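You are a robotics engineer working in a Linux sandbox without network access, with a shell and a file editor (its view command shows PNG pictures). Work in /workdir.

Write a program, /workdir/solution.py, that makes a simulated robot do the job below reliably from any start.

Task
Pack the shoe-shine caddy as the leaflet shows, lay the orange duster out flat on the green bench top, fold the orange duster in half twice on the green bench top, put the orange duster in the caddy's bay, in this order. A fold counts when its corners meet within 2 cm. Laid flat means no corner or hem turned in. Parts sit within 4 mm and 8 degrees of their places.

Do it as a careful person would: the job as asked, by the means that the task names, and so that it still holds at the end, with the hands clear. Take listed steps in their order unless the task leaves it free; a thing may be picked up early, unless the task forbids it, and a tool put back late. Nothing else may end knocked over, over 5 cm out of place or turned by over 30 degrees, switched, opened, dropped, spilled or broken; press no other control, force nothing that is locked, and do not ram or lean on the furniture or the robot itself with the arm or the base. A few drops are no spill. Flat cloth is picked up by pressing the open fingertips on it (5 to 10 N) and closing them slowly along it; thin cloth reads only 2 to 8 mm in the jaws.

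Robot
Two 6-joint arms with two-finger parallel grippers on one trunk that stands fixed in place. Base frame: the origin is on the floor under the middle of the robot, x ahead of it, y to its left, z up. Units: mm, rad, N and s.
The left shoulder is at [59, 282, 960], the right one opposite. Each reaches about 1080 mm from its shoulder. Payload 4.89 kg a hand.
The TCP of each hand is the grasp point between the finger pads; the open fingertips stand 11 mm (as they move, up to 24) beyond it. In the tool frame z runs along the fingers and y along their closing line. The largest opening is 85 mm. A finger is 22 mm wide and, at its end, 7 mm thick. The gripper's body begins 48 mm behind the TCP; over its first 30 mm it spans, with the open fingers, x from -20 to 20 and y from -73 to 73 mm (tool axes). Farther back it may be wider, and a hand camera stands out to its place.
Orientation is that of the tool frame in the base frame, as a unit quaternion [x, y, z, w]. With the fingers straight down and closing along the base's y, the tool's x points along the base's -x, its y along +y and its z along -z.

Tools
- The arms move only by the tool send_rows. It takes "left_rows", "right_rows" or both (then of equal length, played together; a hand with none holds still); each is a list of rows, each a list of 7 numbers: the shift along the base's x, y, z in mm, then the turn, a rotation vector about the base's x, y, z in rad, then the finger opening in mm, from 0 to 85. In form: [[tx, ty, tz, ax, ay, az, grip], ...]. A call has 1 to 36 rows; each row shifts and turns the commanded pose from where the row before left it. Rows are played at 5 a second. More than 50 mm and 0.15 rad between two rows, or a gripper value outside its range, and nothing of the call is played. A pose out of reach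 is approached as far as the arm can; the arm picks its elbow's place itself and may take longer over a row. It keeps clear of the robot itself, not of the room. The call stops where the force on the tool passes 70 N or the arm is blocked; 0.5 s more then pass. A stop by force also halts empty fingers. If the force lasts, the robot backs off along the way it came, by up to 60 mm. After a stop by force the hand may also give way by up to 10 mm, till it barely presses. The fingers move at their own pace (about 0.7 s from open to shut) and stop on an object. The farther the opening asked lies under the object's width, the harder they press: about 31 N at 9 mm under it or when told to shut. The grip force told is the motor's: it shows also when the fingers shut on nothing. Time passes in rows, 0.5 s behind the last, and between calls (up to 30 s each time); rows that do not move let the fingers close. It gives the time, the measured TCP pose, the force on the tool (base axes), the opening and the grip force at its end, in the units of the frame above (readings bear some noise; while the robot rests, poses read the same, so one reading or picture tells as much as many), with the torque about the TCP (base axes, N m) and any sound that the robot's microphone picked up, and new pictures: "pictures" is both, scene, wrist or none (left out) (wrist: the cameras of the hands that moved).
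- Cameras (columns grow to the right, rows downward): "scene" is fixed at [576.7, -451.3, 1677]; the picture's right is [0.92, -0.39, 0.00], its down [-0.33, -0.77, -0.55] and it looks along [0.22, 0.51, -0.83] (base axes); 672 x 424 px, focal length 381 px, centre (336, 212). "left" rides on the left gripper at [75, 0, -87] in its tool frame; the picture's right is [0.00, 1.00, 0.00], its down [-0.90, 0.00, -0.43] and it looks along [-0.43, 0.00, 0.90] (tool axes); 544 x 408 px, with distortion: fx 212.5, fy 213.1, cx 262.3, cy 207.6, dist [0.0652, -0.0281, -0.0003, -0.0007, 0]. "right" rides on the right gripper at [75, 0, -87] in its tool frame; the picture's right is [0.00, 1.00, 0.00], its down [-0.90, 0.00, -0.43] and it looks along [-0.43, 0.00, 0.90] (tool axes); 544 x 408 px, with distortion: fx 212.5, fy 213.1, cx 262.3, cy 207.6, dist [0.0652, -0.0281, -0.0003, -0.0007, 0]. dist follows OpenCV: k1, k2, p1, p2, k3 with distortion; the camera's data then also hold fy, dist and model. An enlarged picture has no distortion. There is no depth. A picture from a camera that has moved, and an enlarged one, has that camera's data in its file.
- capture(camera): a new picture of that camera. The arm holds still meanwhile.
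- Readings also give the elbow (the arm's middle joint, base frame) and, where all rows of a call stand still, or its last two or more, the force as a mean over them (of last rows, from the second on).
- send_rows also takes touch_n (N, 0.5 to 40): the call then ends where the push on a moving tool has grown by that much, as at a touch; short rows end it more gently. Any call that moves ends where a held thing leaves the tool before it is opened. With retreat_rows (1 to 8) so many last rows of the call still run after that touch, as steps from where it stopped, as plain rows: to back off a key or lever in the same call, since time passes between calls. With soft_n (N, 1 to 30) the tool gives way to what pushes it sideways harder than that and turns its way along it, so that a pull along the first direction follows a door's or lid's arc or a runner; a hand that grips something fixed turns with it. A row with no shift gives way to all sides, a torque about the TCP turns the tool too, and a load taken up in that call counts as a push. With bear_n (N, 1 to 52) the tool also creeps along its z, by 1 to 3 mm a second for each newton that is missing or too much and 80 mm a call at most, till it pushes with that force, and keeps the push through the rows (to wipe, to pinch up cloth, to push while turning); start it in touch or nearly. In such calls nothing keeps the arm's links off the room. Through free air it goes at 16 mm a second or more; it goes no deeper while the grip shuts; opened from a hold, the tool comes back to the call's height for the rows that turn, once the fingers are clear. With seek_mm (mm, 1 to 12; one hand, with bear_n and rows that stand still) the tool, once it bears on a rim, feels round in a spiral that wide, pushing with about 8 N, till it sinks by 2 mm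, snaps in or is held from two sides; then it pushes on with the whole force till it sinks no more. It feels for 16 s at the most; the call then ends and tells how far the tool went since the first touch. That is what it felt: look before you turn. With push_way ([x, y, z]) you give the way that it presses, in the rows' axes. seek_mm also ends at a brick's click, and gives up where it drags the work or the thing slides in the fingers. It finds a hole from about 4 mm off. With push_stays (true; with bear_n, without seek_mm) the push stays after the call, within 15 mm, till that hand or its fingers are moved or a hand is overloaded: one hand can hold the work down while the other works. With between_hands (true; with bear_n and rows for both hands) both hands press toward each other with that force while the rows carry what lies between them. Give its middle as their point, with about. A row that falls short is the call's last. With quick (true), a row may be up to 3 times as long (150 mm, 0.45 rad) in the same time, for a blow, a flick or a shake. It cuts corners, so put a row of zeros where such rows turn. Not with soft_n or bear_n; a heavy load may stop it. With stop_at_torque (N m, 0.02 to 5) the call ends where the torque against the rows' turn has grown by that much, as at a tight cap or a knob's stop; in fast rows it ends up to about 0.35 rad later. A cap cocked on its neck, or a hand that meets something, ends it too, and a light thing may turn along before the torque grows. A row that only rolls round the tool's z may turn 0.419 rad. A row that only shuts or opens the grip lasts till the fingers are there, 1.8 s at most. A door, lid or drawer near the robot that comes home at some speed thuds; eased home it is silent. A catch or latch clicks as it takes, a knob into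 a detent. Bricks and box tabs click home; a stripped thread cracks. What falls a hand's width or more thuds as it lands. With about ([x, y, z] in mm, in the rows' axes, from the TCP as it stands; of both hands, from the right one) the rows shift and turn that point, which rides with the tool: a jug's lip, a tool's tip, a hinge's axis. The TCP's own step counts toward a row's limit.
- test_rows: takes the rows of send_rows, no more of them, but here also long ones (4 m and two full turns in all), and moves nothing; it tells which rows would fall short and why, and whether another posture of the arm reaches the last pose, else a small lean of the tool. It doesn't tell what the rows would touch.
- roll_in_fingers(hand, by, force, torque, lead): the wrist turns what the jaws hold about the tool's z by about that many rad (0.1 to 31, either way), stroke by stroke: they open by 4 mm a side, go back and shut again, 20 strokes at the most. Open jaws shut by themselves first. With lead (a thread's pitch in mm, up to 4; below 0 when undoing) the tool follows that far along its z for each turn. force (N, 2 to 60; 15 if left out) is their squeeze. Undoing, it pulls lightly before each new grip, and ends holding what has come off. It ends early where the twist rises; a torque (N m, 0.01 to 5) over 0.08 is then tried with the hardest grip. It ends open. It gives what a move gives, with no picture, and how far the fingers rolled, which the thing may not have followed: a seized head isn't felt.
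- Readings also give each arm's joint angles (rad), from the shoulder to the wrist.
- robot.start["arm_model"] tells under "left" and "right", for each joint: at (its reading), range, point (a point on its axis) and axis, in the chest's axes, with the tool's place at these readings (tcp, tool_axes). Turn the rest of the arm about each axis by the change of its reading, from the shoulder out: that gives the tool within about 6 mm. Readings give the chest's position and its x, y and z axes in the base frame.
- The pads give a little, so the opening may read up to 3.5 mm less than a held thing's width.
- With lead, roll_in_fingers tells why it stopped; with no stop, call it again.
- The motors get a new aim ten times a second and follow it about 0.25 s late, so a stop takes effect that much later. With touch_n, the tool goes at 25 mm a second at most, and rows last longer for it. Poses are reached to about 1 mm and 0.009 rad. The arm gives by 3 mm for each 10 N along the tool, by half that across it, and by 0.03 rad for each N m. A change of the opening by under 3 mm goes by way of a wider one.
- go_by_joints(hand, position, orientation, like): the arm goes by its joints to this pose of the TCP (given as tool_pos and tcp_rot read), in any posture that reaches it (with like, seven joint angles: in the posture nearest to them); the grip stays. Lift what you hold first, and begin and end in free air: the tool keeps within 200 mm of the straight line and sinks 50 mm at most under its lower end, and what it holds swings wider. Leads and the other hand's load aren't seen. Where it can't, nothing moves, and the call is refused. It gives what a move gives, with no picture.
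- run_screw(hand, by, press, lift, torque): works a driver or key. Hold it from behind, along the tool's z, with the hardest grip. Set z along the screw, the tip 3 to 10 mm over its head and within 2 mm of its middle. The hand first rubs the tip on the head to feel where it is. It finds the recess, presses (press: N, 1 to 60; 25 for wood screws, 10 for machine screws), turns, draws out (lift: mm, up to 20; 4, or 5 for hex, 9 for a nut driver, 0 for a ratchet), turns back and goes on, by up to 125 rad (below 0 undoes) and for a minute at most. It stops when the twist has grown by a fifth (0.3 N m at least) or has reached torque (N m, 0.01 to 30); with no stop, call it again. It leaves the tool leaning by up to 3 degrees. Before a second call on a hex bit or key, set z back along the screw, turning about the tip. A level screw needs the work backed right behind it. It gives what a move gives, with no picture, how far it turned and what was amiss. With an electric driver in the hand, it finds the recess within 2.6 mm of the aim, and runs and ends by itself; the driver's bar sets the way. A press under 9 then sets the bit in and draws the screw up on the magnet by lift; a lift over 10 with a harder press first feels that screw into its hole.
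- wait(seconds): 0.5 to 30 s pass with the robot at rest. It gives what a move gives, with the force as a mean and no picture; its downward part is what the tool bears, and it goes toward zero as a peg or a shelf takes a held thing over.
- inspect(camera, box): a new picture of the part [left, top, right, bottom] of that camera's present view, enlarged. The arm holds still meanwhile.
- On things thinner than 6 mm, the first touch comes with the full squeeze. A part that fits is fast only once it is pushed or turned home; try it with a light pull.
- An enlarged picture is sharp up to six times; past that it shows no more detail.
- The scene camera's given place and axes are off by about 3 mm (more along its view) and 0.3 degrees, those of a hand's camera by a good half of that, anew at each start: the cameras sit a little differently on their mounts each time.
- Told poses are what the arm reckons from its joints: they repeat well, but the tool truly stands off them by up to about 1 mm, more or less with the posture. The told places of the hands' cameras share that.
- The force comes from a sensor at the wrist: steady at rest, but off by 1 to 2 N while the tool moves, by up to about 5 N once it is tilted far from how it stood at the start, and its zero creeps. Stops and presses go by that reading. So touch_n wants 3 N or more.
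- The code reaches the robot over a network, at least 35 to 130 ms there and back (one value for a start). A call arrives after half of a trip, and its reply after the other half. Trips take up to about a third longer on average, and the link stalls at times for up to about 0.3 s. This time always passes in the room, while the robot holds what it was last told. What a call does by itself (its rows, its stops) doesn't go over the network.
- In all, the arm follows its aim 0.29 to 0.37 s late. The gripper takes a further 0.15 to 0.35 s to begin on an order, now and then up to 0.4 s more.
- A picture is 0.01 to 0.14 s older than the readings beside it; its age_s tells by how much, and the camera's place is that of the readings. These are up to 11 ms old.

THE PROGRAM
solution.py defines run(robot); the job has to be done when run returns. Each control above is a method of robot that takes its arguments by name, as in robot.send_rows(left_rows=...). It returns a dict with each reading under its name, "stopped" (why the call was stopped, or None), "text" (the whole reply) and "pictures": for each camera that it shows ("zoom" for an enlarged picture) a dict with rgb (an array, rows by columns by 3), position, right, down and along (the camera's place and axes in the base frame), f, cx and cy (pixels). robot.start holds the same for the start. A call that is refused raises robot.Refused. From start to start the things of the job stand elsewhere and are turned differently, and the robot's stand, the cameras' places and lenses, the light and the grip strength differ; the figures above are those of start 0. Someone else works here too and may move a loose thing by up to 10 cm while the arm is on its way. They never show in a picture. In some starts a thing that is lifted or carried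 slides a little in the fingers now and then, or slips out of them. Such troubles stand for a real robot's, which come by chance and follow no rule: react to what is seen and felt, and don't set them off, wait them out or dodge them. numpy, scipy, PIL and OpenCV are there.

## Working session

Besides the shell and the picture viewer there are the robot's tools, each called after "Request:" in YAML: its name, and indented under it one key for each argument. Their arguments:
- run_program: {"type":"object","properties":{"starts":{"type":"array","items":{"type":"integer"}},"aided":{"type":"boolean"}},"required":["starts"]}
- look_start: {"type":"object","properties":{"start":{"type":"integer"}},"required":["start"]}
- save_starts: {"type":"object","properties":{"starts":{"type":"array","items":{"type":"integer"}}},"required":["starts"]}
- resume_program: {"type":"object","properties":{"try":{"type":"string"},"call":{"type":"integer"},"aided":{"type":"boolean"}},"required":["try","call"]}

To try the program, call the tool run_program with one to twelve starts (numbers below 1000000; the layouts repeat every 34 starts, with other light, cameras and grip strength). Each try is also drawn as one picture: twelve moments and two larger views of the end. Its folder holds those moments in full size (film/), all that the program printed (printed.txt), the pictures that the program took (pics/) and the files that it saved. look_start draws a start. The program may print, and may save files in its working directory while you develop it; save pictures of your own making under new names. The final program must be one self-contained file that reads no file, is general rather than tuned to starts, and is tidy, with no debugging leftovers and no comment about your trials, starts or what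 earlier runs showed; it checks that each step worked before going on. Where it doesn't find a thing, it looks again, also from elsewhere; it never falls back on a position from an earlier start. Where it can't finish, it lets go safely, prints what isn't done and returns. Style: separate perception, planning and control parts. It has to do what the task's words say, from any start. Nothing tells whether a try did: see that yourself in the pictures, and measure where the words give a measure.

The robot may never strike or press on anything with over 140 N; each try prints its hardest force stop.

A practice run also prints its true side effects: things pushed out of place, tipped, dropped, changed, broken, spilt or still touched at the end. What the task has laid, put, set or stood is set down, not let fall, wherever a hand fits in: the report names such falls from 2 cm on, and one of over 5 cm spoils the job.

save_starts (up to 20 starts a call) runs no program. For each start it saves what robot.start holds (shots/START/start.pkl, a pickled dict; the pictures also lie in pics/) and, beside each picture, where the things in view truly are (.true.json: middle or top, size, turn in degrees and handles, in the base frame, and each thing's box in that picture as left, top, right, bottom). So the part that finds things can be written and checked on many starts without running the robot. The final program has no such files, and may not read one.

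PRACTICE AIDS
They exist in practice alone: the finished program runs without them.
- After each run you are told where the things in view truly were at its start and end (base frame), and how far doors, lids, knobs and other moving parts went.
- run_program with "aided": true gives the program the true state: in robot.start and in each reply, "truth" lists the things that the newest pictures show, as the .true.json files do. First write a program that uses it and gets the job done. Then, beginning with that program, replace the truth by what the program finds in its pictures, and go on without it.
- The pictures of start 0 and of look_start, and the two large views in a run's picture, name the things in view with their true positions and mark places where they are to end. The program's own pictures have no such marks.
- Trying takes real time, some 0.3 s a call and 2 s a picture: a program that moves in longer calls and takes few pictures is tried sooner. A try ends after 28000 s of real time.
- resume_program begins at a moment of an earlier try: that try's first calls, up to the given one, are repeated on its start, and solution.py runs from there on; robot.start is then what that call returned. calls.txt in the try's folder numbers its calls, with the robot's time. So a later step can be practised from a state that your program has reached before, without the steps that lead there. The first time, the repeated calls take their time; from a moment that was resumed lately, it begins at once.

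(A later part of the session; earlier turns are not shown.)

```bash
cd /workdir; cat src/f_cloth_plan.py
```

```text
# ======================================================================================
# Planning: the duster
# ======================================================================================

SIDES = {"left": 1.0, "right": -1.0}
CLOTH_Z = BENCH_Z + 2
ROLL_TILL = 24.0


def fingers_at(arm, point, yaw, width=0.0, lean=(0.0, 0.0), level=False):
    """The pose with the fingertips at a point, leant outward no more than the reach asks for; or None.
    With level, it leans only so that both fingertips stay equally high."""
    outward = unit((point - arm.base)[:2])
    way = heading(yaw) * np.sign(heading(yaw) @ outward) if level else outward
    for extra in np.arange(0, 0.62 if level else 1.1, 0.05):
        pose = Pose(np.zeros(3), yaw, lean + extra * way)
        low_corner = FINGER_HALF * abs(pose.rot[2, 0]) * UP
        pose = pose.moved(point + low_corner - fingertip(width) * pose.rot[:, 2])
        if arm.reaches(pose) and arm.solve(pose)[0][2] > 0.42:
            return pose
    return None


def tip_of(pose, width=0.0):
    return pose.pos + fingertip(width) * pose.rot[:, 2]


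def paths_are_clear(arms, scene, paths, width, margin=4.0):
    """Whether hands that go through their poses in step keep clear of each other and of the things."""
    if any(pose is None for path in paths.values() for pose in path):
        return False
    fixed = [(frame, piece) for frame, piece in scene.things() + scene.room() + [TRUNK] if piece not in (BENCH_TOP, BAY)]
    for poses in zip(*paths.values()):
        poses = dict(zip(paths, poses))
        for hand, pose in poses.items():
            second = arms[other(hand)]
            pieces = arm_pieces(second, poses.get(other(hand)) or parked_pose(second, scene))
            crowded = np.linalg.norm((pose.pos - second.base)[:2]) < 315
            if crowded or clearance(arms[hand], pose, width, fixed + pieces) < margin:
                return False
    return True


def leaning_cost(paths):
    return sum(max(pose.lean @ pose.lean for pose in path) for path in paths.values())


@dataclass(frozen=True, eq=False)
class Pinch:
    """A hold on the duster: the jaws close along `inward`, from a hem or fold at `edge` into the cloth."""
    edge: np.ndarray
    inward: np.ndarray
    opening: float = 36.0
    outside: float = 0.0  # how far beyond the edge the outer pad comes down
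    force: float = 7.0
    step: float = 0.0  # how much lower the outer fingertip has to be, to touch the bench beside a stack
    z: float = CLOTH_Z

    def roll(self, opening):
        return self.step / (max(opening, ROLL_TILL) + 7)

    @property
    def taken(self):
        """The length of cloth that ends up between the pads."""
        return self.opening - self.outside

    def poses(self, arm):
        """The poses that set the open fingertips on it, the camera on one side or the other."""
        point = at(self.edge + (self.opening / 2 - self.outside) * self.inward, self.z)
        yaws = (wound(arm, Pose(point, angle_of(self.inward) + turn)).yaw for turn in (np.pi / 2, -np.pi / 2))
        poses = (fingers_at(arm, point, yaw, self.opening, self.roll(self.opening) * self.inward, True) for yaw in yaws)
        return [pose for pose in poses if pose and hover(arm, pose)]


@dataclass
class Handling:
    """One hand or two pinch the duster and take it along their paths."""
    pinches: dict
    grips: dict
    paths: dict
    cost: float

    @property
    def force(self):
        return max(pinch.force for pinch in self.pinches.values())

    @property
    def way(self):
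        return next(iter(self.pinches.values())).inward


def by_ease(plans):
    return sorted(filter(None, plans), key=lambda plan: plan.cost)


def easiest(plans):
    return next(iter(by_ease(plans)), None)


def best_handling(arms, scene, pinches, paths_for, width=0.0, near=None):
    """The easiest way to take these pinches along paths_for(grips), or None. It may be told where the hands are."""
    handlings = []
    for poses in itertools.product(*(pinch.poses(arms[hand]) for hand, pinch in pinches.items())):
        grips = dict(zip(pinches, poses))
        paths = paths_for(grips)
        whole = {hand: [hover(arms[hand], grips[hand]), grips[hand], *paths[hand]] for hand in grips}
        if paths_are_clear(arms, scene, whole, max(width, *(pinch.opening for pinch in pinches.values()))):
            cost = sum(6 * grips[hand].lean @ grips[hand].lean + max(strain(arms[hand], pose) for pose in path) / 8
                       + (near[hand].turn_to(grips[hand]) + np.linalg.norm(near[hand].pos - grips[hand].pos) / 300 if near else 0)
                       for hand, path in whole.items())
            handlings.append(Handling(pinches, grips, paths, cost + leaning_cost(paths)))
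    return easiest(handlings)


@dataclass(frozen=True, eq=False)
class Site:
    """A free square of the bench, on which the duster is drawn out."""
    middle: np.ndarray
    yaw: float

    # Where the fingertips pass as they draw it toward the robot: ahead of the middle, and over the bench.
    DRAW = ((185, 285), (110, 215), (30, 130), (-50, 55), (-110, 14))

    def point(self, ahead, left, height):
        return at(self.middle + turn2(self.yaw) @ (ahead, left), BENCH_Z + height)

    def paths(self, arms, yaws, span, stations):
        """Each hand's poses through some stations, the two a span apart."""
        return {hand: [fingers_at(arms[hand], self.point(ahead, SIDES[hand] * span / 2, height), yaw)
                       for ahead, height in stations] for hand, yaw in yaws.items()}


def find_sites(arms, scene, near):
    """Sites that both hands can work on, the best first; those beside `near` are liked better."""
    half = DUSTER_SIDE / 2
    rim = Prism(half, half, 0, 0).rim(0)[:, :2]
    rim = np.linspace(rim, np.roll(rim, 1, 0), 7).reshape(-1, 2)
    roomy = []
    for middle in Grid(scene.bench + half, scene.bench + BENCH_SIZE - half, 25.0).points(0)[..., :2].reshape(-1, 2):
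        for yaw in (-0.5, -0.25, 0.0, 0.25, 0.5) if abs(middle[1]) < 520 and 400 < middle[0] < 900 else ():
            points = middle + rim @ turn2(yaw).T
            if scene.on_bench(points, 40).all():
                points = np.c_[points, np.full(len(points), BENCH_Z + 10)]
                room = min(piece.distance(into(frame, points)).min() for frame, piece in scene.things())
                if room > 35:
                    roomy.append((Site(middle, yaw), room))

    def cost(site, room):
        far = max(np.linalg.norm((site.point(half, SIDES[hand] * half, 0) - arms[hand].base)[:2]) for hand in HANDS)
        close = min(np.linalg.norm((site.point(-half, y, 0) - arm.base)[:2]) for arm in arms.values() for y in (-half, 0, half))
        across = scene.side_of(site.middle) != scene.side_of(near)
        return ((max(far - 840, 0) / 100) ** 2 + (max(370 - close, 0) / 50) ** 2 + (max(90 - room, 0) / 50) ** 2
                + 1.5 * across + site.yaw ** 2)

    def workable(site):
        yaws = {hand: site.yaw - SIDES[hand] * np.pi / 2 for hand in HANDS}
        return paths_are_clear(arms, scene, site.paths(arms, yaws, DUSTER_SIDE, site.DRAW), 40, 15)

    def within_reach(site):
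        corners = {hand: site.point(half + 10, SIDES[hand] * half, 0)[:2] for hand in HANDS}
        return all(Pinch(corner, unit(site.middle - corner)).poses(arms[hand]) for hand, corner in corners.items())

    sites = [site for site, _ in sorted(roomy, key=lambda one: cost(*one))]
    return filter(workable, itertools.chain(filter(within_reach, sites), sites))


def corner_pinches(corner, toward):
    """Pinches at a corner, the best first, each with the way of the hem that leads from it toward a point."""
    if corner.before @ corner.after > 0.5 or corner.score < 0.15:
        along = left_of(corner.inward) * np.sign(left_of(corner.inward) @ (toward - corner.tip))
        return [(Pinch(corner.tip, corner.inward, opening), along) for opening in (44.0, 54.0)]
    hems = [turn2(turn) @ corner.inward for turn in (np.pi / 4, -np.pi / 4)]
    inward, along = sorted(hems, key=lambda hem: hem @ (toward - corner.tip))
    pinches = (Pinch(corner.tip + ALONG_HEM * along, inward), Pinch(corner.tip, corner.inward, 44.0),
               Pinch(corner.tip + ALONG_HEM * inward, along))
    return [(pinch, along) for pinch in pinches]


def plan_spread(arms, scene, site, left, right, misses):
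    """Lift the duster by two corners till it hangs over the site, and draw it out there.
    A hand that has missed a corner tries another pinch."""
    pinches, hems = {}, {}
    for hand, corner, second in (("left", left, right), ("right", right, left)):
        within_reach = [one for one in corner_pinches(corner, second.tip) if one[0].poses(arms[hand])]
        if not within_reach:
            return None
        pinches[hand], hems[hand] = within_reach[misses[hand] % len(within_reach)]

    def paths_for(grips):
        tips = {hand: tip_of(pose)[:2] for hand, pose in grips.items()}
        middle, line = (tips["left"] + tips["right"]) / 2, tips["left"] - tips["right"]
        turn = wrap(site.yaw + np.pi / 2 - angle_of(line))
        turns = {hand: turn + wrap(angle_of(line) - angle_of(-SIDES[hand] * hems[hand])) for hand in HANDS}
        goal = site.point(site.DRAW[0][0], 0, 0)[:2]
        lift = {hand: [fingers_at(arms[hand], at(middle + share * (goal - middle) + SIDES[hand] * turn2(share * turn) @ line / 2,
                                                 BENCH_Z + height), grips[hand].yaw + share * turns[hand])
                       for share, height in ((0, 60), (0.1, 200), (0.3, 290), (0.55, 300), (0.8, 300))] for hand in HANDS}
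        draw = site.paths(arms, {hand: grips[hand].yaw + turns[hand] for hand in HANDS}, np.linalg.norm(line), site.DRAW)
        return {hand: lift[hand] + draw[hand] for hand in HANDS}

    return best_handling(arms, scene, pinches, paths_for)


def pair_promise(duster, a, b):
    """How likely two tips are to be the ends of one hem, and to leave the duster flat when spread."""
    distance = np.linalg.norm(a.tip - b.tip)
    if distance < 95:
        return 0.0
    ends = [np.linalg.norm(duster.outline - corner.tip, axis=1).argmin() for corner in (a, b)]
    around = abs(wrap(ends[0] - ends[1], len(duster.outline)))
    one_hem = abs(around - DUSTER_SIDE) < 25 and distance > 0.85 * around
    return ((0.06 + a.score) * (0.06 + b.score) * min(distance / 180, 1.0)
            * (3.0 if one_hem else 0.05 if distance > DUSTER_SIDE + 15 else 1.0))


def plan_spreads(arms, scene, site, duster, misses):
    """Two-handed spreads that can be done, the most promising first. The far corners are liked best:
    they trailed in the last spread, and to draw the duster out by them turns it over."""
    def promise(a, b):
        trailing = np.clip(((a.tip + b.tip) / 2 - duster.middle) @ heading(site.yaw) / 130, -1, 1)
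        return pair_promise(duster, a, b) * (1 + 0.4 * unit(a.tip - b.tip) @ across) * (8.0 if duster.open else 2.0) ** trailing

    across = left_of(heading(site.yaw))
    pairs = [(a, b) for a, b in itertools.permutations(duster.corners[:8], 2)
             if unit(a.tip - b.tip) @ across > -0.3 and promise(a, b) > 0]
    pairs.sort(key=lambda pair: -promise(*pair))
    beside = scene.side_of(duster.middle) == scene.side_of(site.middle)
    return filter(None, (plan_spread(arms, scene, site, *pair, misses) for pair in pairs[:24] if beside))


def plan_move(arms, scene, site, pinch):
    """Take the duster up with one hand and draw it out over the site, passing over the bay if need be."""
    def handling(hand, aside):
        points = [at(pinch.edge, BENCH_Z + 80), at(pinch.edge, BENCH_Z + 330)]
        sides = scene.side_of(pinch.edge), scene.side_of(site.middle)
        if sides[0] != sides[1]:
            points += [out_of(scene.caddy, (-120, 190 * side, 400)) for side in (sides[0], 0, sides[1])]
        points += [site.point(ahead, aside * SIDES[hand], height) for ahead, height in ((70, 370), (20, 230), (-40, 110), (-110, 14))]
        pans = np.array([angle_of(point - arms[hand].base) for point in points])
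        return best_handling(arms, scene, {hand: pinch}, lambda grips: {
            hand: [fingers_at(arms[hand], point, grips[hand].yaw + pan) for point, pan in zip(points, pans - pans[0])]})

    return easiest(handling(hand, aside) for hand in HANDS for aside in (0, 70))


def plan_lowering(arms, scene, site, hand, start):
    """Poses that lay down what hangs from a hand: on the site if it can, else close by, else none."""
    tip = tip_of(start)
    inward = unit((arms[hand].base - tip)[:2])
    goals = [site.point(-60, aside * SIDES[hand], 0) for aside in (0, 70, 130)] + [tip[:2] + 60 * inward, tip]
    paths = ([fingers_at(arms[hand], at(xy, z), start.yaw) for xy, z in
              (((tip[:2] + goal[:2]) / 2, tip[2]), (goal, BENCH_Z + 70), (goal, scene.floor_at(goal) + 14))] for goal in goals)
    return next((path for path in paths if paths_are_clear(arms, scene, {hand: path}, 40)), [start])


STROKE = dict(shut=12.0, wide=84.0, clear=2.0, force=6.0)


def plan_strokes(arms, scene, rims, outward, near=None, z=CLOTH_Z):
    """Each hand holds the duster down with one fingertip while the other, just clear of it,
    strokes what is curled up or turned in out to a point of the rim; or None."""
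    shut, wide = STROKE["shut"], STROKE["wide"]
    pinches = {hand: Pinch(rim, -outward, shut, shut - wide, STROKE["force"], step=-STROKE["clear"], z=z)
               for hand, rim in rims.items()}
    shift = at((wide - shut) / 2 * outward, fingertip(wide) - fingertip(shut))
    return best_handling(arms, scene, pinches, lambda grips: {hand: [grip.moved(shift)] for hand, grip in grips.items()}, wide, near)


def plan_stroke(arms, scene, rim, outward, z=CLOTH_Z, near=None):
    """One stroke by either hand, aslant if need be; or None."""
    plans = (easiest(plan_strokes(arms, scene, {hand: rim}, turn2(slant) @ outward, near, z) for hand in HANDS)
             for slant in (0, 0.4, -0.4, 0.8, -0.8))
    return next(filter(None, plans), None)


def plan_turn(arms, scene, pinches, length, style):
    """Turn the pinched hem over like a page, to lie so far from where it is; or None."""
    def path(hand, grip):
        pinch = pinches[hand]
        radius = length / 2 - pinch.taken
        for share in np.linspace(0, 1, 9)[1:]:
            ahead = length / 2 - radius * np.cos(np.pi * share) - style["short"] * share
            height = style["low"] * share + style["high"] * radius * np.sin(np.pi * share)
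            yield fingers_at(arms[hand], at(pinch.edge + ahead * pinch.inward, CLOTH_Z + height), grip.yaw,
                             lean=-style["pitch"] * share * pinch.inward)

    return best_handling(arms, scene, pinches, lambda grips: {hand: list(path(hand, grip)) for hand, grip in grips.items()})


FIRST = dict(opening=36.0, pitch=0.0, low=10.0, short=12.0, high=0.8)


def plan_first_fold(arms, scene, site, duster):
    """Both hands take the far corners over to the near ones, or else the other way.
    It is done in a way that leaves the second fold within reach; or None."""
    def handling(tips, hands):
        along, way = unit(tips[1] - tips[0]), unit(tips[2] + tips[3] - tips[0] - tips[1])
        edges = tips[0] + ALONG_HEM * along, tips[1] - ALONG_HEM * along
        return plan_turn(arms, scene, {hand: Pinch(edge, way, FIRST["opening"]) for hand, edge in zip(hands, edges)}, DUSTER_SIDE, FIRST)

    def leads_on(fold):
        halved = Duster.oblong(duster.middle + DUSTER_SIDE / 4 * fold.way, fold.way, DUSTER_SIDE / 2, DUSTER_SIDE)
        return any(plan_second_folds(arms, scene, halved, -fold.way))

    folds = by_ease(handling(np.roll(duster.tips, first, 0), hands) for first in range(4) for hands in (HANDS, HANDS[::-1]))
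    return next((fold for sense in (-1, 1) for fold in folds
                 if sense * fold.way @ heading(site.yaw) > 0.7 and leads_on(fold)), None)


TURN = dict(opening=48.0, outside=5.0, force=14.0, pitch=0.8, low=12.0, short=5.0, high=0.85, shift=12.0, step=2.0)


def plan_second_folds(arms, scene, duster, spine):
    """One hand takes both layers at a short end and turns it over.
    Gives the ways to do so that leave the bay within reach, the easiest first."""
    def handling(hand, start, end):
        pinch = Pinch(start + TURN["shift"] * spine, unit(end - start), TURN["opening"], TURN["outside"], TURN["force"], step=TURN["step"])
        return plan_turn(arms, scene, {hand: pinch}, np.linalg.norm(end - start), TURN)

    def leads_on(fold):
        packet = Duster.oblong(duster.middle + DUSTER_SIDE / 4 * fold.way, spine, DUSTER_SIDE / 2, DUSTER_SIDE / 2)
        return plan_stow(arms, scene, packet, fold.way - spine)

    ends = duster.side_middles[int(duster.sides[1] < duster.sides[0])::2]
    return filter(leads_on, by_ease(easiest(handling(hand, *pair) for hand in HANDS) for pair in (ends, ends[::-1])))


STOW = dict(slant=0.9, opening=62.0, outside=6.0, force=12.0, step=3.0, end=35.0)


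def plan_stow(arms, scene, duster, loose):
    """Pinch the folded duster where its four corners meet, on the side `loose`, carry it to the bay and draw it
    out there, square to the walls; or None."""
    middle = duster.tips.mean(0)
    tip = duster.tips[(duster.tips @ loose).argmax()]
    pinch = Pinch(tip, unit(middle - tip), STOW["opening"], STOW["outside"], STOW["force"], step=STOW["step"])
    held = tip + pinch.taken * pinch.inward
    hanging = ((duster.outline - held) @ pinch.inward).max()

    def handling(hand, turn, pitch):
        back = turn2(turn) @ pinch.inward
        end = out_of(scene.caddy, at(BAY.middle, 0))[:2] + (held - middle) @ pinch.inward * back
        draw = [at(end + STOW["slant"] * min(height - STOW["end"], hanging) * back, BENCH_Z + CADDY_FLOOR + height)
                for height in (hanging + 75, hanging + 9, hanging / 2, STOW["end"])]
        lift = [at(held + ahead * pinch.inward, BENCH_Z + z)
                for ahead, z in ((5, 30), (0.3 * hanging, hanging), (0.3 * hanging, hanging + 90))]
        stations = list(zip([*lift, (lift[-1] + draw[0]) / 2, *draw], (0, 0, 0, 0.5, 1, 1, 1, 1), (0.1, 1, 1, 1, 1, 1, 0.5, 0.1)))
        return best_handling(arms, scene, {hand: pinch}, lambda grips: {
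            hand: [fingers_at(arms[hand], point, grips[hand].yaw + share * turn, lean=-pitch * steep * turn2(share * turn) @ pinch.inward)
                   for point, share, steep in stations]})

    turns = wrap(yaw_of(scene.caddy) + np.arange(4) * np.pi / 2 - angle_of(duster.tips[1] - duster.tips[0]))
    plans = (easiest(handling(hand, turn, pitch) for hand in HANDS for turn in turns) for pitch in (0.8, 0.4, 0.0))
    return next(filter(None, plans), None)
```

```bash
cd /workdir; cat src/c3_cloth.py src/h_work.py
```

```text
# ======================================================================================
# Perception: the duster
# ======================================================================================

ALONG_HEM = 13.0  # from a corner to the middle of the fingers that work on it
FLAT = 10.0  # how far a hem or corner of the flat duster may seem to fall short


def orangeness(rgb):
    """Above zero on the duster, below it on the green bench; half-way at the border."""
    rgb = rgb.astype(np.float32)
    return (rgb[..., 0] - 1.1 * rgb[..., 1]) / (rgb[..., 0] + rgb[..., 1] + 20.0)


@dataclass
class Corner:
    """A sharp tip of the duster's outline. Its two sides run from it in the outline's sense."""
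    tip: np.ndarray
    before: np.ndarray
    after: np.ndarray
    score: float

    @property
    def inward(self):
        return unit(self.before + self.after)


def trace_outline(mask, grid):
    """The largest outline of a mask, anticlockwise in the base frame, a point each mm."""
    contours, _ = cv2.findContours(mask.astype(np.uint8), cv2.RETR_EXTERNAL, cv2.CHAIN_APPROX_NONE)
    if not contours:
        return None
    line = grid.place(max(contours, key=cv2.contourArea)[:, 0, ::-1])
    if len(line) < 50:
        return None
    line = ndimage.gaussian_filter1d(line, 1.0, axis=0, mode="wrap")
    if cv2.contourArea(line.astype(np.float32), True) < 0:
        line = line[::-1]
    line = np.vstack([line, line[:1]])
    run = np.r_[0, np.cumsum(np.linalg.norm(np.diff(line, axis=0), axis=1))]
    marks = np.arange(0, run[-1], 1.0)
    return np.c_[np.interp(marks, run, line[:, 0]), np.interp(marks, run, line[:, 1])]


def fit_line(points):
    """A point of the line, its way from the first point to the last, and the misfit."""
    middle = points.mean(0)
    _, spread, axes = np.linalg.svd(points - middle, full_matrices=False)
    way = axes[0] * np.sign((points[-1] - points[0]) @ axes[0])
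    return middle, way, spread[1] / np.sqrt(len(points))


def cross2(a, b):
    return a[..., 0] * b[..., 1] - a[..., 1] * b[..., 0]


def find_corners(outline):
    """The outline's tips, best first: sharp, square ones with straight sides score near 1."""
    count = len(outline)
    back, forth = np.roll(outline, 9, 0) - outline, np.roll(outline, -9, 0) - outline
    bend = np.pi - np.arctan2(cross2(forth, back), np.sum(forth * back, 1)) % (2 * np.pi)
    peaks = (bend == ndimage.maximum_filter1d(bend, 19, mode="wrap")) & (bend > 0.6)
    corners = []
    for i in np.flatnonzero(peaks):
        sides = [outline[(i + sense * np.arange(4, 46)) % count] for sense in (-1, 1)]
        (a, way_a, _), (b, way_b, _) = [fit_line(side[:16]) for side in sides]
        if cross2(way_b, way_a) < 0.25:
            continue
        tip = a + way_a * cross2(b - a, way_b) / cross2(way_a, way_b)
        (_, before, misfit_a), (_, after, misfit_b) = [fit_line(side) for side in sides]
        opening = np.arctan2(cross2(after, before), after @ before)
        blunt = max(np.linalg.norm(outline - tip, axis=1).min() - 1.0, 0.0)
        skew = (opening - np.pi / 2) / (0.3 if opening > np.pi / 2 else 0.5)
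        flaws = skew ** 2 + (blunt / 1.5) ** 2 + (misfit_a ** 2 + misfit_b ** 2) / 1.2 ** 2
        corners.append(Corner(tip if blunt < 3 else outline[i], before, after, float(1 / (1 + flaws))))
    return sorted(corners, key=lambda corner: -corner.score)


@dataclass
class Flaw:
    """A hem or corner that falls short of the full square."""
    way: np.ndarray  # out of the square
    depth: float
    spots: list  # points of the square's rim, each with the depth there


@dataclass
class Duster:
    """The duster as it shows from above."""
    outline: np.ndarray
    whole: bool = True  # whether the sight took in all of it
    shadows: callable = None  # gives how dark the thin shadows on it are, at some points

    @staticmethod
    def oblong(middle, way, length, width):
        """How it would show, neatly folded."""
        rim = Prism(length / 2, width / 2, 0, 0).rim(0)[:, :2]
        outline = np.linspace(rim, np.roll(rim, -1, 0), 100, endpoint=False).swapaxes(0, 1).reshape(-1, 2)
        return Duster(middle + outline @ turn2(angle_of(way)).T)

    @cached_property
    def share(self):
        """The part of its full area that it covers."""
        return cv2.contourArea(self.outline.astype(np.float32)) / DUSTER_SIDE ** 2

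    @cached_property
    def middle(self):
        return (self.outline.min(0) + self.outline.max(0)) / 2

    @cached_property
    def corners(self):
        return find_corners(self.outline)

    @cached_property
    def box(self):
        """The sides and the turn of the smallest box round it."""
        _, sides, degrees = cv2.minAreaRect(self.outline.astype(np.float32))
        return sides, np.radians(degrees)

    @property
    def yaws(self):
        """The ways out of the four sides of that box."""
        return self.box[1] + np.arange(4) * np.pi / 2

    @cached_property
    def tips(self):
        """The outermost points toward the corners of that box, anticlockwise."""
        return self.outline[(self.outline @ heading(self.yaws + np.pi / 4)).argmax(0)]

    @property
    def sides(self):
        return np.linalg.norm(np.roll(self.tips, -1, 0) - self.tips, axis=1)

    @property
    def side_middles(self):
        return (np.roll(self.tips, -1, 0) + self.tips) / 2

    @property
    def diagonals(self):
        return np.linalg.norm(self.tips[:2] - self.tips[2:], axis=1)

    def inset(self, point):
        """How far a point lies inside its outline."""
        return cv2.pointPolygonTest(self.outline.astype(np.float32), tuple(map(float, point)), True)

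    def misfit(self, length, width):
        """By how much its sides and diagonals differ from those of an oblong, at the most."""
        return max(np.abs(np.sort(self.sides) - (width, width, length, length)).max(),
                   np.abs(self.diagonals - np.hypot(length, width)).max())

    def is_folded(self, length, slack=0.0):
        """Whether its outline is that of the duster folded to this length: once, or twice."""
        half = DUSTER_SIDE / 2
        if length > half:
            return self.misfit(length, half) < 18 + slack
        return self.misfit(half, half) < 25 and max(self.box[0]) < half + 9.5 + slack

    def lies_in_bay(self, caddy):
        outline = into(caddy, np.c_[self.outline, np.zeros(len(self.outline))])
        return BAY.side_distance(outline).max() < 4 and 0.2 < self.share < 0.28 and self.misfit(DUSTER_SIDE / 2, DUSTER_SIDE / 2) < 28

    @property
    def open(self):
        """Whether it lies spread out, but for its hems and corners."""
        return self.share > 0.78 and self.sides.min() > 0.7 * DUSTER_SIDE and self.sides.max() < DUSTER_SIDE + 25

    def reach(self, yaw, across):
        """Where the outline begins and ends along a way, on a line so far to its left."""
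        local = self.outline @ turn2(yaw)
        off = np.abs(local[:, 1] - across)
        along = local[off < off.min() + 1.0, 0]
        return along.min(), along.max()

    @cached_property
    def flaws(self):
        """How far each hem and each corner may be turned in. What a width lacks is laid to both its ends."""
        flaws = []
        for yaw in self.yaws:
            across = self.outline @ left_of(heading(yaw))
            stations = np.linspace(across.min() + 18, across.max() - 18, 4)
            spans = np.array([self.reach(yaw, y) for y in stations])
            depths = DUSTER_SIDE - np.ptp(spans, axis=1)
            rim = np.c_[spans[:, 0] + DUSTER_SIDE, stations] @ turn2(yaw).T
            flaws.append(Flaw(heading(yaw), depths[1:3].max(), [spot for spot in zip(rim, depths) if spot[1] > 4]))
        for yaw in self.yaws + np.pi / 4:
            chord = (self.outline @ heading(yaw)).max() - 20
            low, high = self.reach(yaw - np.pi / 2, chord)
            depth = (high - low) / 2 - 20
            flaws.append(Flaw(heading(yaw), depth, [(turn2(yaw) @ (chord + 20 + depth, -(low + high) / 2), depth)]))
        return flaws

    def flap_shows(self, flaw):
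        """Whether something lies turned in on top there: its edge then casts a shadow."""
        aside = np.arange(-10, 11, 5)[:, None] * left_of(flaw.way)
        bands = (rim - (depth + np.arange(3, depth + 14))[:, None, None] * flaw.way + aside for rim, depth in flaw.spots)
        return any(np.median(self.shadows(band).max(0)) > 0.1 for band in bands)

    @property
    def turned_in(self):
        if not self.open:
            return np.inf
        return max(0.7 * self.misfit(DUSTER_SIDE, DUSTER_SIDE), *(flaw.depth for flaw in self.flaws))

    def lanes(self, way):
        """The ends and the middle of the side that faces a way, and the way square out of that side."""
        side = np.argmax((self.side_middles - self.middle) @ way)
        a, b = self.tips[side], self.tips[(side + 1) % 4]
        along = unit(b - a)
        return [a + ALONG_HEM * along, (a + b) / 2, b - ALONG_HEM * along], -left_of(along)

    def curl(self, rim, outward):
        """How far in from a point of the rim the shadow of a turned-back hem or fold lies; 0 if there is none."""
        depths = np.arange(6, 92)
        lane = rim - depths[:, None, None] * outward + np.arange(-6, 7, 3)[:, None] * left_of(outward)
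        shadow = np.median(ndimage.maximum_filter1d(self.shadows(lane), 5, axis=0), axis=1)
        return depths[shadow > 0.14].max(initial=2) - 2


def thin_shadows(rgb, mask):
    """How much darker than its surroundings each pixel well inside a mask is."""
    light = cv2.GaussianBlur(np.log(rgb[..., :2].sum(2, dtype=np.float32) + 10), (0, 0), 1.0)
    core = ndimage.binary_erosion(mask, iterations=4)
    return (ndimage.grey_closing(light * core, 11) - light) * core


def find_duster(sight, scene, z):
    """The duster's outline on the level plane at height z, or None."""
    hidden, wooden = sight.hidden.copy(), np.zeros_like(sight.hidden)
    for frame, piece in scene.things():
        sight.cover(wooden if piece in (BAY, *BAY_WALLS) else hidden, out_of(frame, piece.corners))
    orange = sight.likeness["orange"]
    if not (orange > 0.7).any():
        return None
    warmth = sight.tones[..., 1] + 0.35 * sight.tones[..., 0]  # the same in light and in shade
    warmer_than_wood = warmth - np.median(warmth[orange > 0.7]) + 0.1
    dye = np.where(wooden, warmer_than_wood > 0, orange + sight.likeness["brown"] + sight.likeness["red"])
    border = np.where(wooden, warmer_than_wood, orangeness(sight.rgb) - 0.03)

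    def dyed_patch(grid, iterations):
        points = grid.points(z)
        dyed = (sight.sample(dye, points) > 0.5) & sight.shows(points, hidden) & scene.on_bench(points[..., :2], -3)
        return largest_patch(ndimage.binary_opening(dyed, iterations=iterations)), points

    coarse = Grid(scene.bench - 20, scene.bench + BENCH_SIZE, 4.0)
    patch, points = dyed_patch(coarse, 1)
    if sight.sample(orange, points)[patch].sum() * coarse.step ** 2 < 2000:
        return None
    grid = Grid(points[patch].min(0)[:2] - 120, points[patch].max(0)[:2] + 120, 1.0)
    patch, points = dyed_patch(grid, 2)
    mask = ndimage.binary_dilation(patch, iterations=4) & (sight.sample(border, points) > 0)
    mask = ndimage.binary_opening(ndimage.binary_fill_holes(ndimage.binary_closing(mask, iterations=2)))
    outline = trace_outline(mask, grid)
    cut = ndimage.binary_dilation(mask, iterations=3) & ~sight.shows(points)
    shadows = partial(grid.read, thin_shadows(sight.sample(sight.rgb, points), mask))
    return None if outline is None else Duster(outline, not cut.any(), shadows)


class Workplace:
    """Leads the hands round the things on the bench and keeps the scene up to date."""

    FREE_OF_FINGERS = (100, 0, 425, 243)
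    # Two rounds of spots to look at, in the caddy's frame.
    SURVEY = (((-110, -260), (-110, -430), (70, -430), (220, -370), (90, -240)),
              ((0, -330), (-100, 0), (120, 0), (300, -250), (-100, 260), (150, 260)))

    def __init__(self, robot):
        self.hands = Hands(robot)
        self.arms = self.hands.arms
        self.scene = Scene([Part(kind, colour) for kind in LEAFLET_ORDER for colour in kind.colours])
        self.chance = np.random.default_rng(0)

    def obstacles(self, hand, but=None):
        """What a hand has to keep clear of once the other one is parked."""
        return obstacles_for(self.arms, self.scene, hand, but)

    def follow(self, paths, **options):
        """Go through poses in free air."""
        stop = self.hands.move(paths, **options)
        if stop or any(np.linalg.norm(self.hands.pose(hand).pos - way[-1].pos) > 14 for hand, way in paths.items()):
            raise Trouble(stop or "a hand fell short of its goal")

    def lead(self, hand, goal, opening):
        """Take an empty hand to a pose, round the other one as it stands."""
        arm, start = self.arms[hand], self.hands.pose(hand)
        if np.linalg.norm(start.pos - goal.pos) < 3 and start.turn_to(goal) < 0.03:
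            return
        obstacles = obstacles_for(self.arms, self.scene, hand, other_at=self.hands.pose(other(hand)))
        way = plan_way(arm, start, goal, max(opening, self.hands.width(hand)), obstacles)
        if way is None:
            raise NoWay(f"no clear way for the {hand} hand")
        self.follow({hand: way}, opening={hand: opening}, rest=1)

    def park(self, hand):
        self.lead(hand, parked_pose(self.arms[hand], self.scene), 85.0)

    def travel(self, hand, goal, opening=85.0):
        """Take an empty hand to a pose, the other one out of its way."""
        self.park(other(hand))
        self.lead(hand, goal, opening)

    def bring(self, goals, opening):
        """Take one empty hand or both to their poses."""
        starts = {hand: self.hands.pose(hand) for hand in goals}
        if all(np.linalg.norm((starts[hand].pos - goal.pos)[:2]) < 110 for hand, goal in goals.items()) and len(goals) > 1:
            paths = {hand: [starts[hand].toward(goal, share) for share in (0.25, 0.5, 0.75, 1)] for hand, goal in goals.items()}
            if paths_are_clear(self.arms, self.scene, paths, 85):
                self.follow({hand: [goal] for hand, goal in goals.items()}, opening=dict.fromkeys(goals, opening))
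                return
        first, *second = sorted(goals, key=lambda hand: np.linalg.norm(self.hands.pose(hand).pos - goals[hand].pos))
        self.travel(first, goals[first], opening)
        for hand in second:
            self.lead(hand, goals[hand], opening)

    def rise(self, hand, by):
        """Draw a hand straight up, and toward its shoulder where it could not reach otherwise."""
        arm, pose = self.arms[hand], self.hands.pose(hand)
        inward = at(unit((arm.base - pose.pos)[:2]), 0)
        ways = [[pose.moved(30 * UP), pose.moved(by * UP + back * inward)] for back in (0, 15, -15, 40)]
        self.hands.move({hand: next((way for way in ways if arm.reaches(way[-1])), ways[0][:1])}, step=25)

    def let_go(self):
        """Lower whatever a hand still holds till it touches, open the jaws, and lift the hands off the work."""
        hands = self.hands
        for hand in HANDS:
            if hands.holds(hand):
                hands.work_jaws({hand: [0, 0]})
            if hands.holds(hand):
                hands.move({hand: [hands.pose(hand).at_height(BENCH_Z + 25)]}, step=10, touch_n=4)
                hands.work_jaws({hand: [min(hands.width(hand) + 12, 85)] * 2})
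            if hands.pose(hand).pos[2] < BENCH_Z + 140:
                self.rise(hand, 90)

    def go_to_look(self, hand, target, distance, turn=0.0):
        """Bring a hand's camera over a point; tells whether the arm can do that."""
        poses = look_poses(self.arms[hand], at(target, BENCH_Z), distance, self.obstacles(hand), turn)
        for pose in itertools.islice(poses, 0, 7, 3):
            try:
                self.travel(hand, pose)
                return True
            except NoWay:
                continue
        return False

    def look(self, hand, target, distance, turn=0.0):
        """Sights from over a point: one, or none where the arm can't get there."""
        return [self.hands.sight(hand, self.FREE_OF_FINGERS)] if self.go_to_look(hand, target, distance, turn) else []

    def nearer_hand(self, xy):
        return min(HANDS, key=lambda hand: np.linalg.norm(self.arms[hand].base[:2] - xy[:2]) + 120 * (hand == "left"))

    def get_bearings(self):
        """Find the caddy, the bench and the leaflet from high above, and learn how the cameras sit."""
        scene, sights, best = self.scene, [], 0.65
        for target in ((540, -80), (720, -120), (450, -130), (600, 100), (850, 0)):
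            if best < 0.8 and self.go_to_look("right", target, 560, turn=-0.4):
                sights.append(self.hands.sight("right"))
                caddy, found = find_caddy(sights[-1], scene)
                if found > best:
                    scene.caddy, best = caddy, found
        if scene.caddy is None:
            raise Trouble("the caddy is not to be seen")
        for spot in ((170, 0, 0), (-100, -330, 0)):
            scene.bench = find_bench(sights)
            if self.go_to_look("right", out_of(scene.caddy, spot), 520, turn=-0.3):
                sights.append(self.hands.sight("right"))
        scene.bench = find_bench(sights)
        scene.leaflet = min(filter(None, (find_leaflet(sight, scene) for sight in sights)),
                            key=lambda pieces: pieces[0][1].half_width, default=[])
        for hand in HANDS:
            self.calibrate(hand)

    def calibrate(self, hand):
        """Learn how a hand's camera sits by looking at the caddy from several sides."""
        target = out_of(self.scene.caddy, (60, 0, 0))
        for _ in range(2):
            sights = [sight for distance, turn in ((260, -1.9), (400, 0.0), (260, 1.4))
                      for sight in self.look(hand, target, distance, turn)]
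            mount, caddy, found = fit_mount(sights, self.scene.caddy)
            if len(sights) > 1 and found > 0.6:
                self.hands.mounts[hand], self.scene.caddy = mount, caddy
                return
            self.refind_caddy(hand)
        raise Trouble(f"the {hand} camera can't make out the caddy")

    def refind_caddy(self, hand):
        for distance, turn in ((480, 0.0), (560, 0.8)):
            if self.go_to_look(hand, out_of(self.scene.caddy, (-60, 0, 0)), distance, turn):
                caddy, found = find_caddy(self.hands.sight(hand), self.scene)
                if found > 0.65:
                    self.scene.caddy = caddy
                    return
        raise Trouble("the caddy is lost from sight")

    def check_caddy(self, hand):
        """Make sure that the caddy stands where it did, else find it anew."""
        for sight in self.look(hand, self.scene.caddy[:2, 3], 420):
            caddy, found = fit_caddy(sight, self.scene)
            note("caddy", None, caddy, found)
            if found > 0.6:
                self.scene.caddy = caddy
                return
        self.refind_caddy(hand)

    def check_parts(self, sight):
        """Forget the places of loose parts that the sight shows not to be there."""
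        for part in self.scene.loose:
            shown = None if part.frame is None else top_shown(sight, part.kind, part.frame)
            if shown is not None and shown < 0.75:
                part.lose(part.frame[:2, 3])

    def spots_round(self, hand, xy):
        """Three spots round a point, from over which it shows from different sides; other ones each time."""
        outward = angle_of(xy - self.arms[hand].base[:2]) + self.chance.uniform(-0.4, 0.4)
        return xy + np.array([(20, 135), (-110, 0), (20, -135)]) @ turn2(outward).T

    def search(self, part, spots):
        """Look for a part that may lie anyhow, round one spot after the other."""
        tried = []
        for spot in spots:
            hand = self.nearer_hand(spot)
            sights = [sight for target in self.spots_round(hand, spot) for sight in self.look(hand, target, 420)]
            note("wide", part, sights, spot)
            for xy in stray_spots(sights, self.scene, part, spot):
                if part.frame is None and all(np.linalg.norm(xy - before) > 25 for before in tried):
                    tried.append(xy)
                    part.frame = find_stray(self.look_closely(xy), self.scene, part, xy)
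            if part.frame is not None:
                return

    def look_closely(self, xy):
        hand, box = self.nearer_hand(xy), Prism.disc(65, BENCH_Z, BENCH_Z + 80, tuple(xy)).corners
        return [self.hands.close_up(hand, box) for target in self.spots_round(hand, xy) if self.go_to_look(hand, target, 300)]

    def survey(self):
        """Search the bench for the upright parts whose place is not known, beside the caddy first."""
        scene, sights = self.scene, []
        for spots in self.SURVEY:
            for spot in spots:
                sights += self.look("right" if spot[1] <= 0 else "left", out_of(scene.caddy, at(spot, 0)), 400)
            for sight in sights:
                self.check_parts(sight)
            find_parts(sights, scene)
            if not scene.missing:
                return
```

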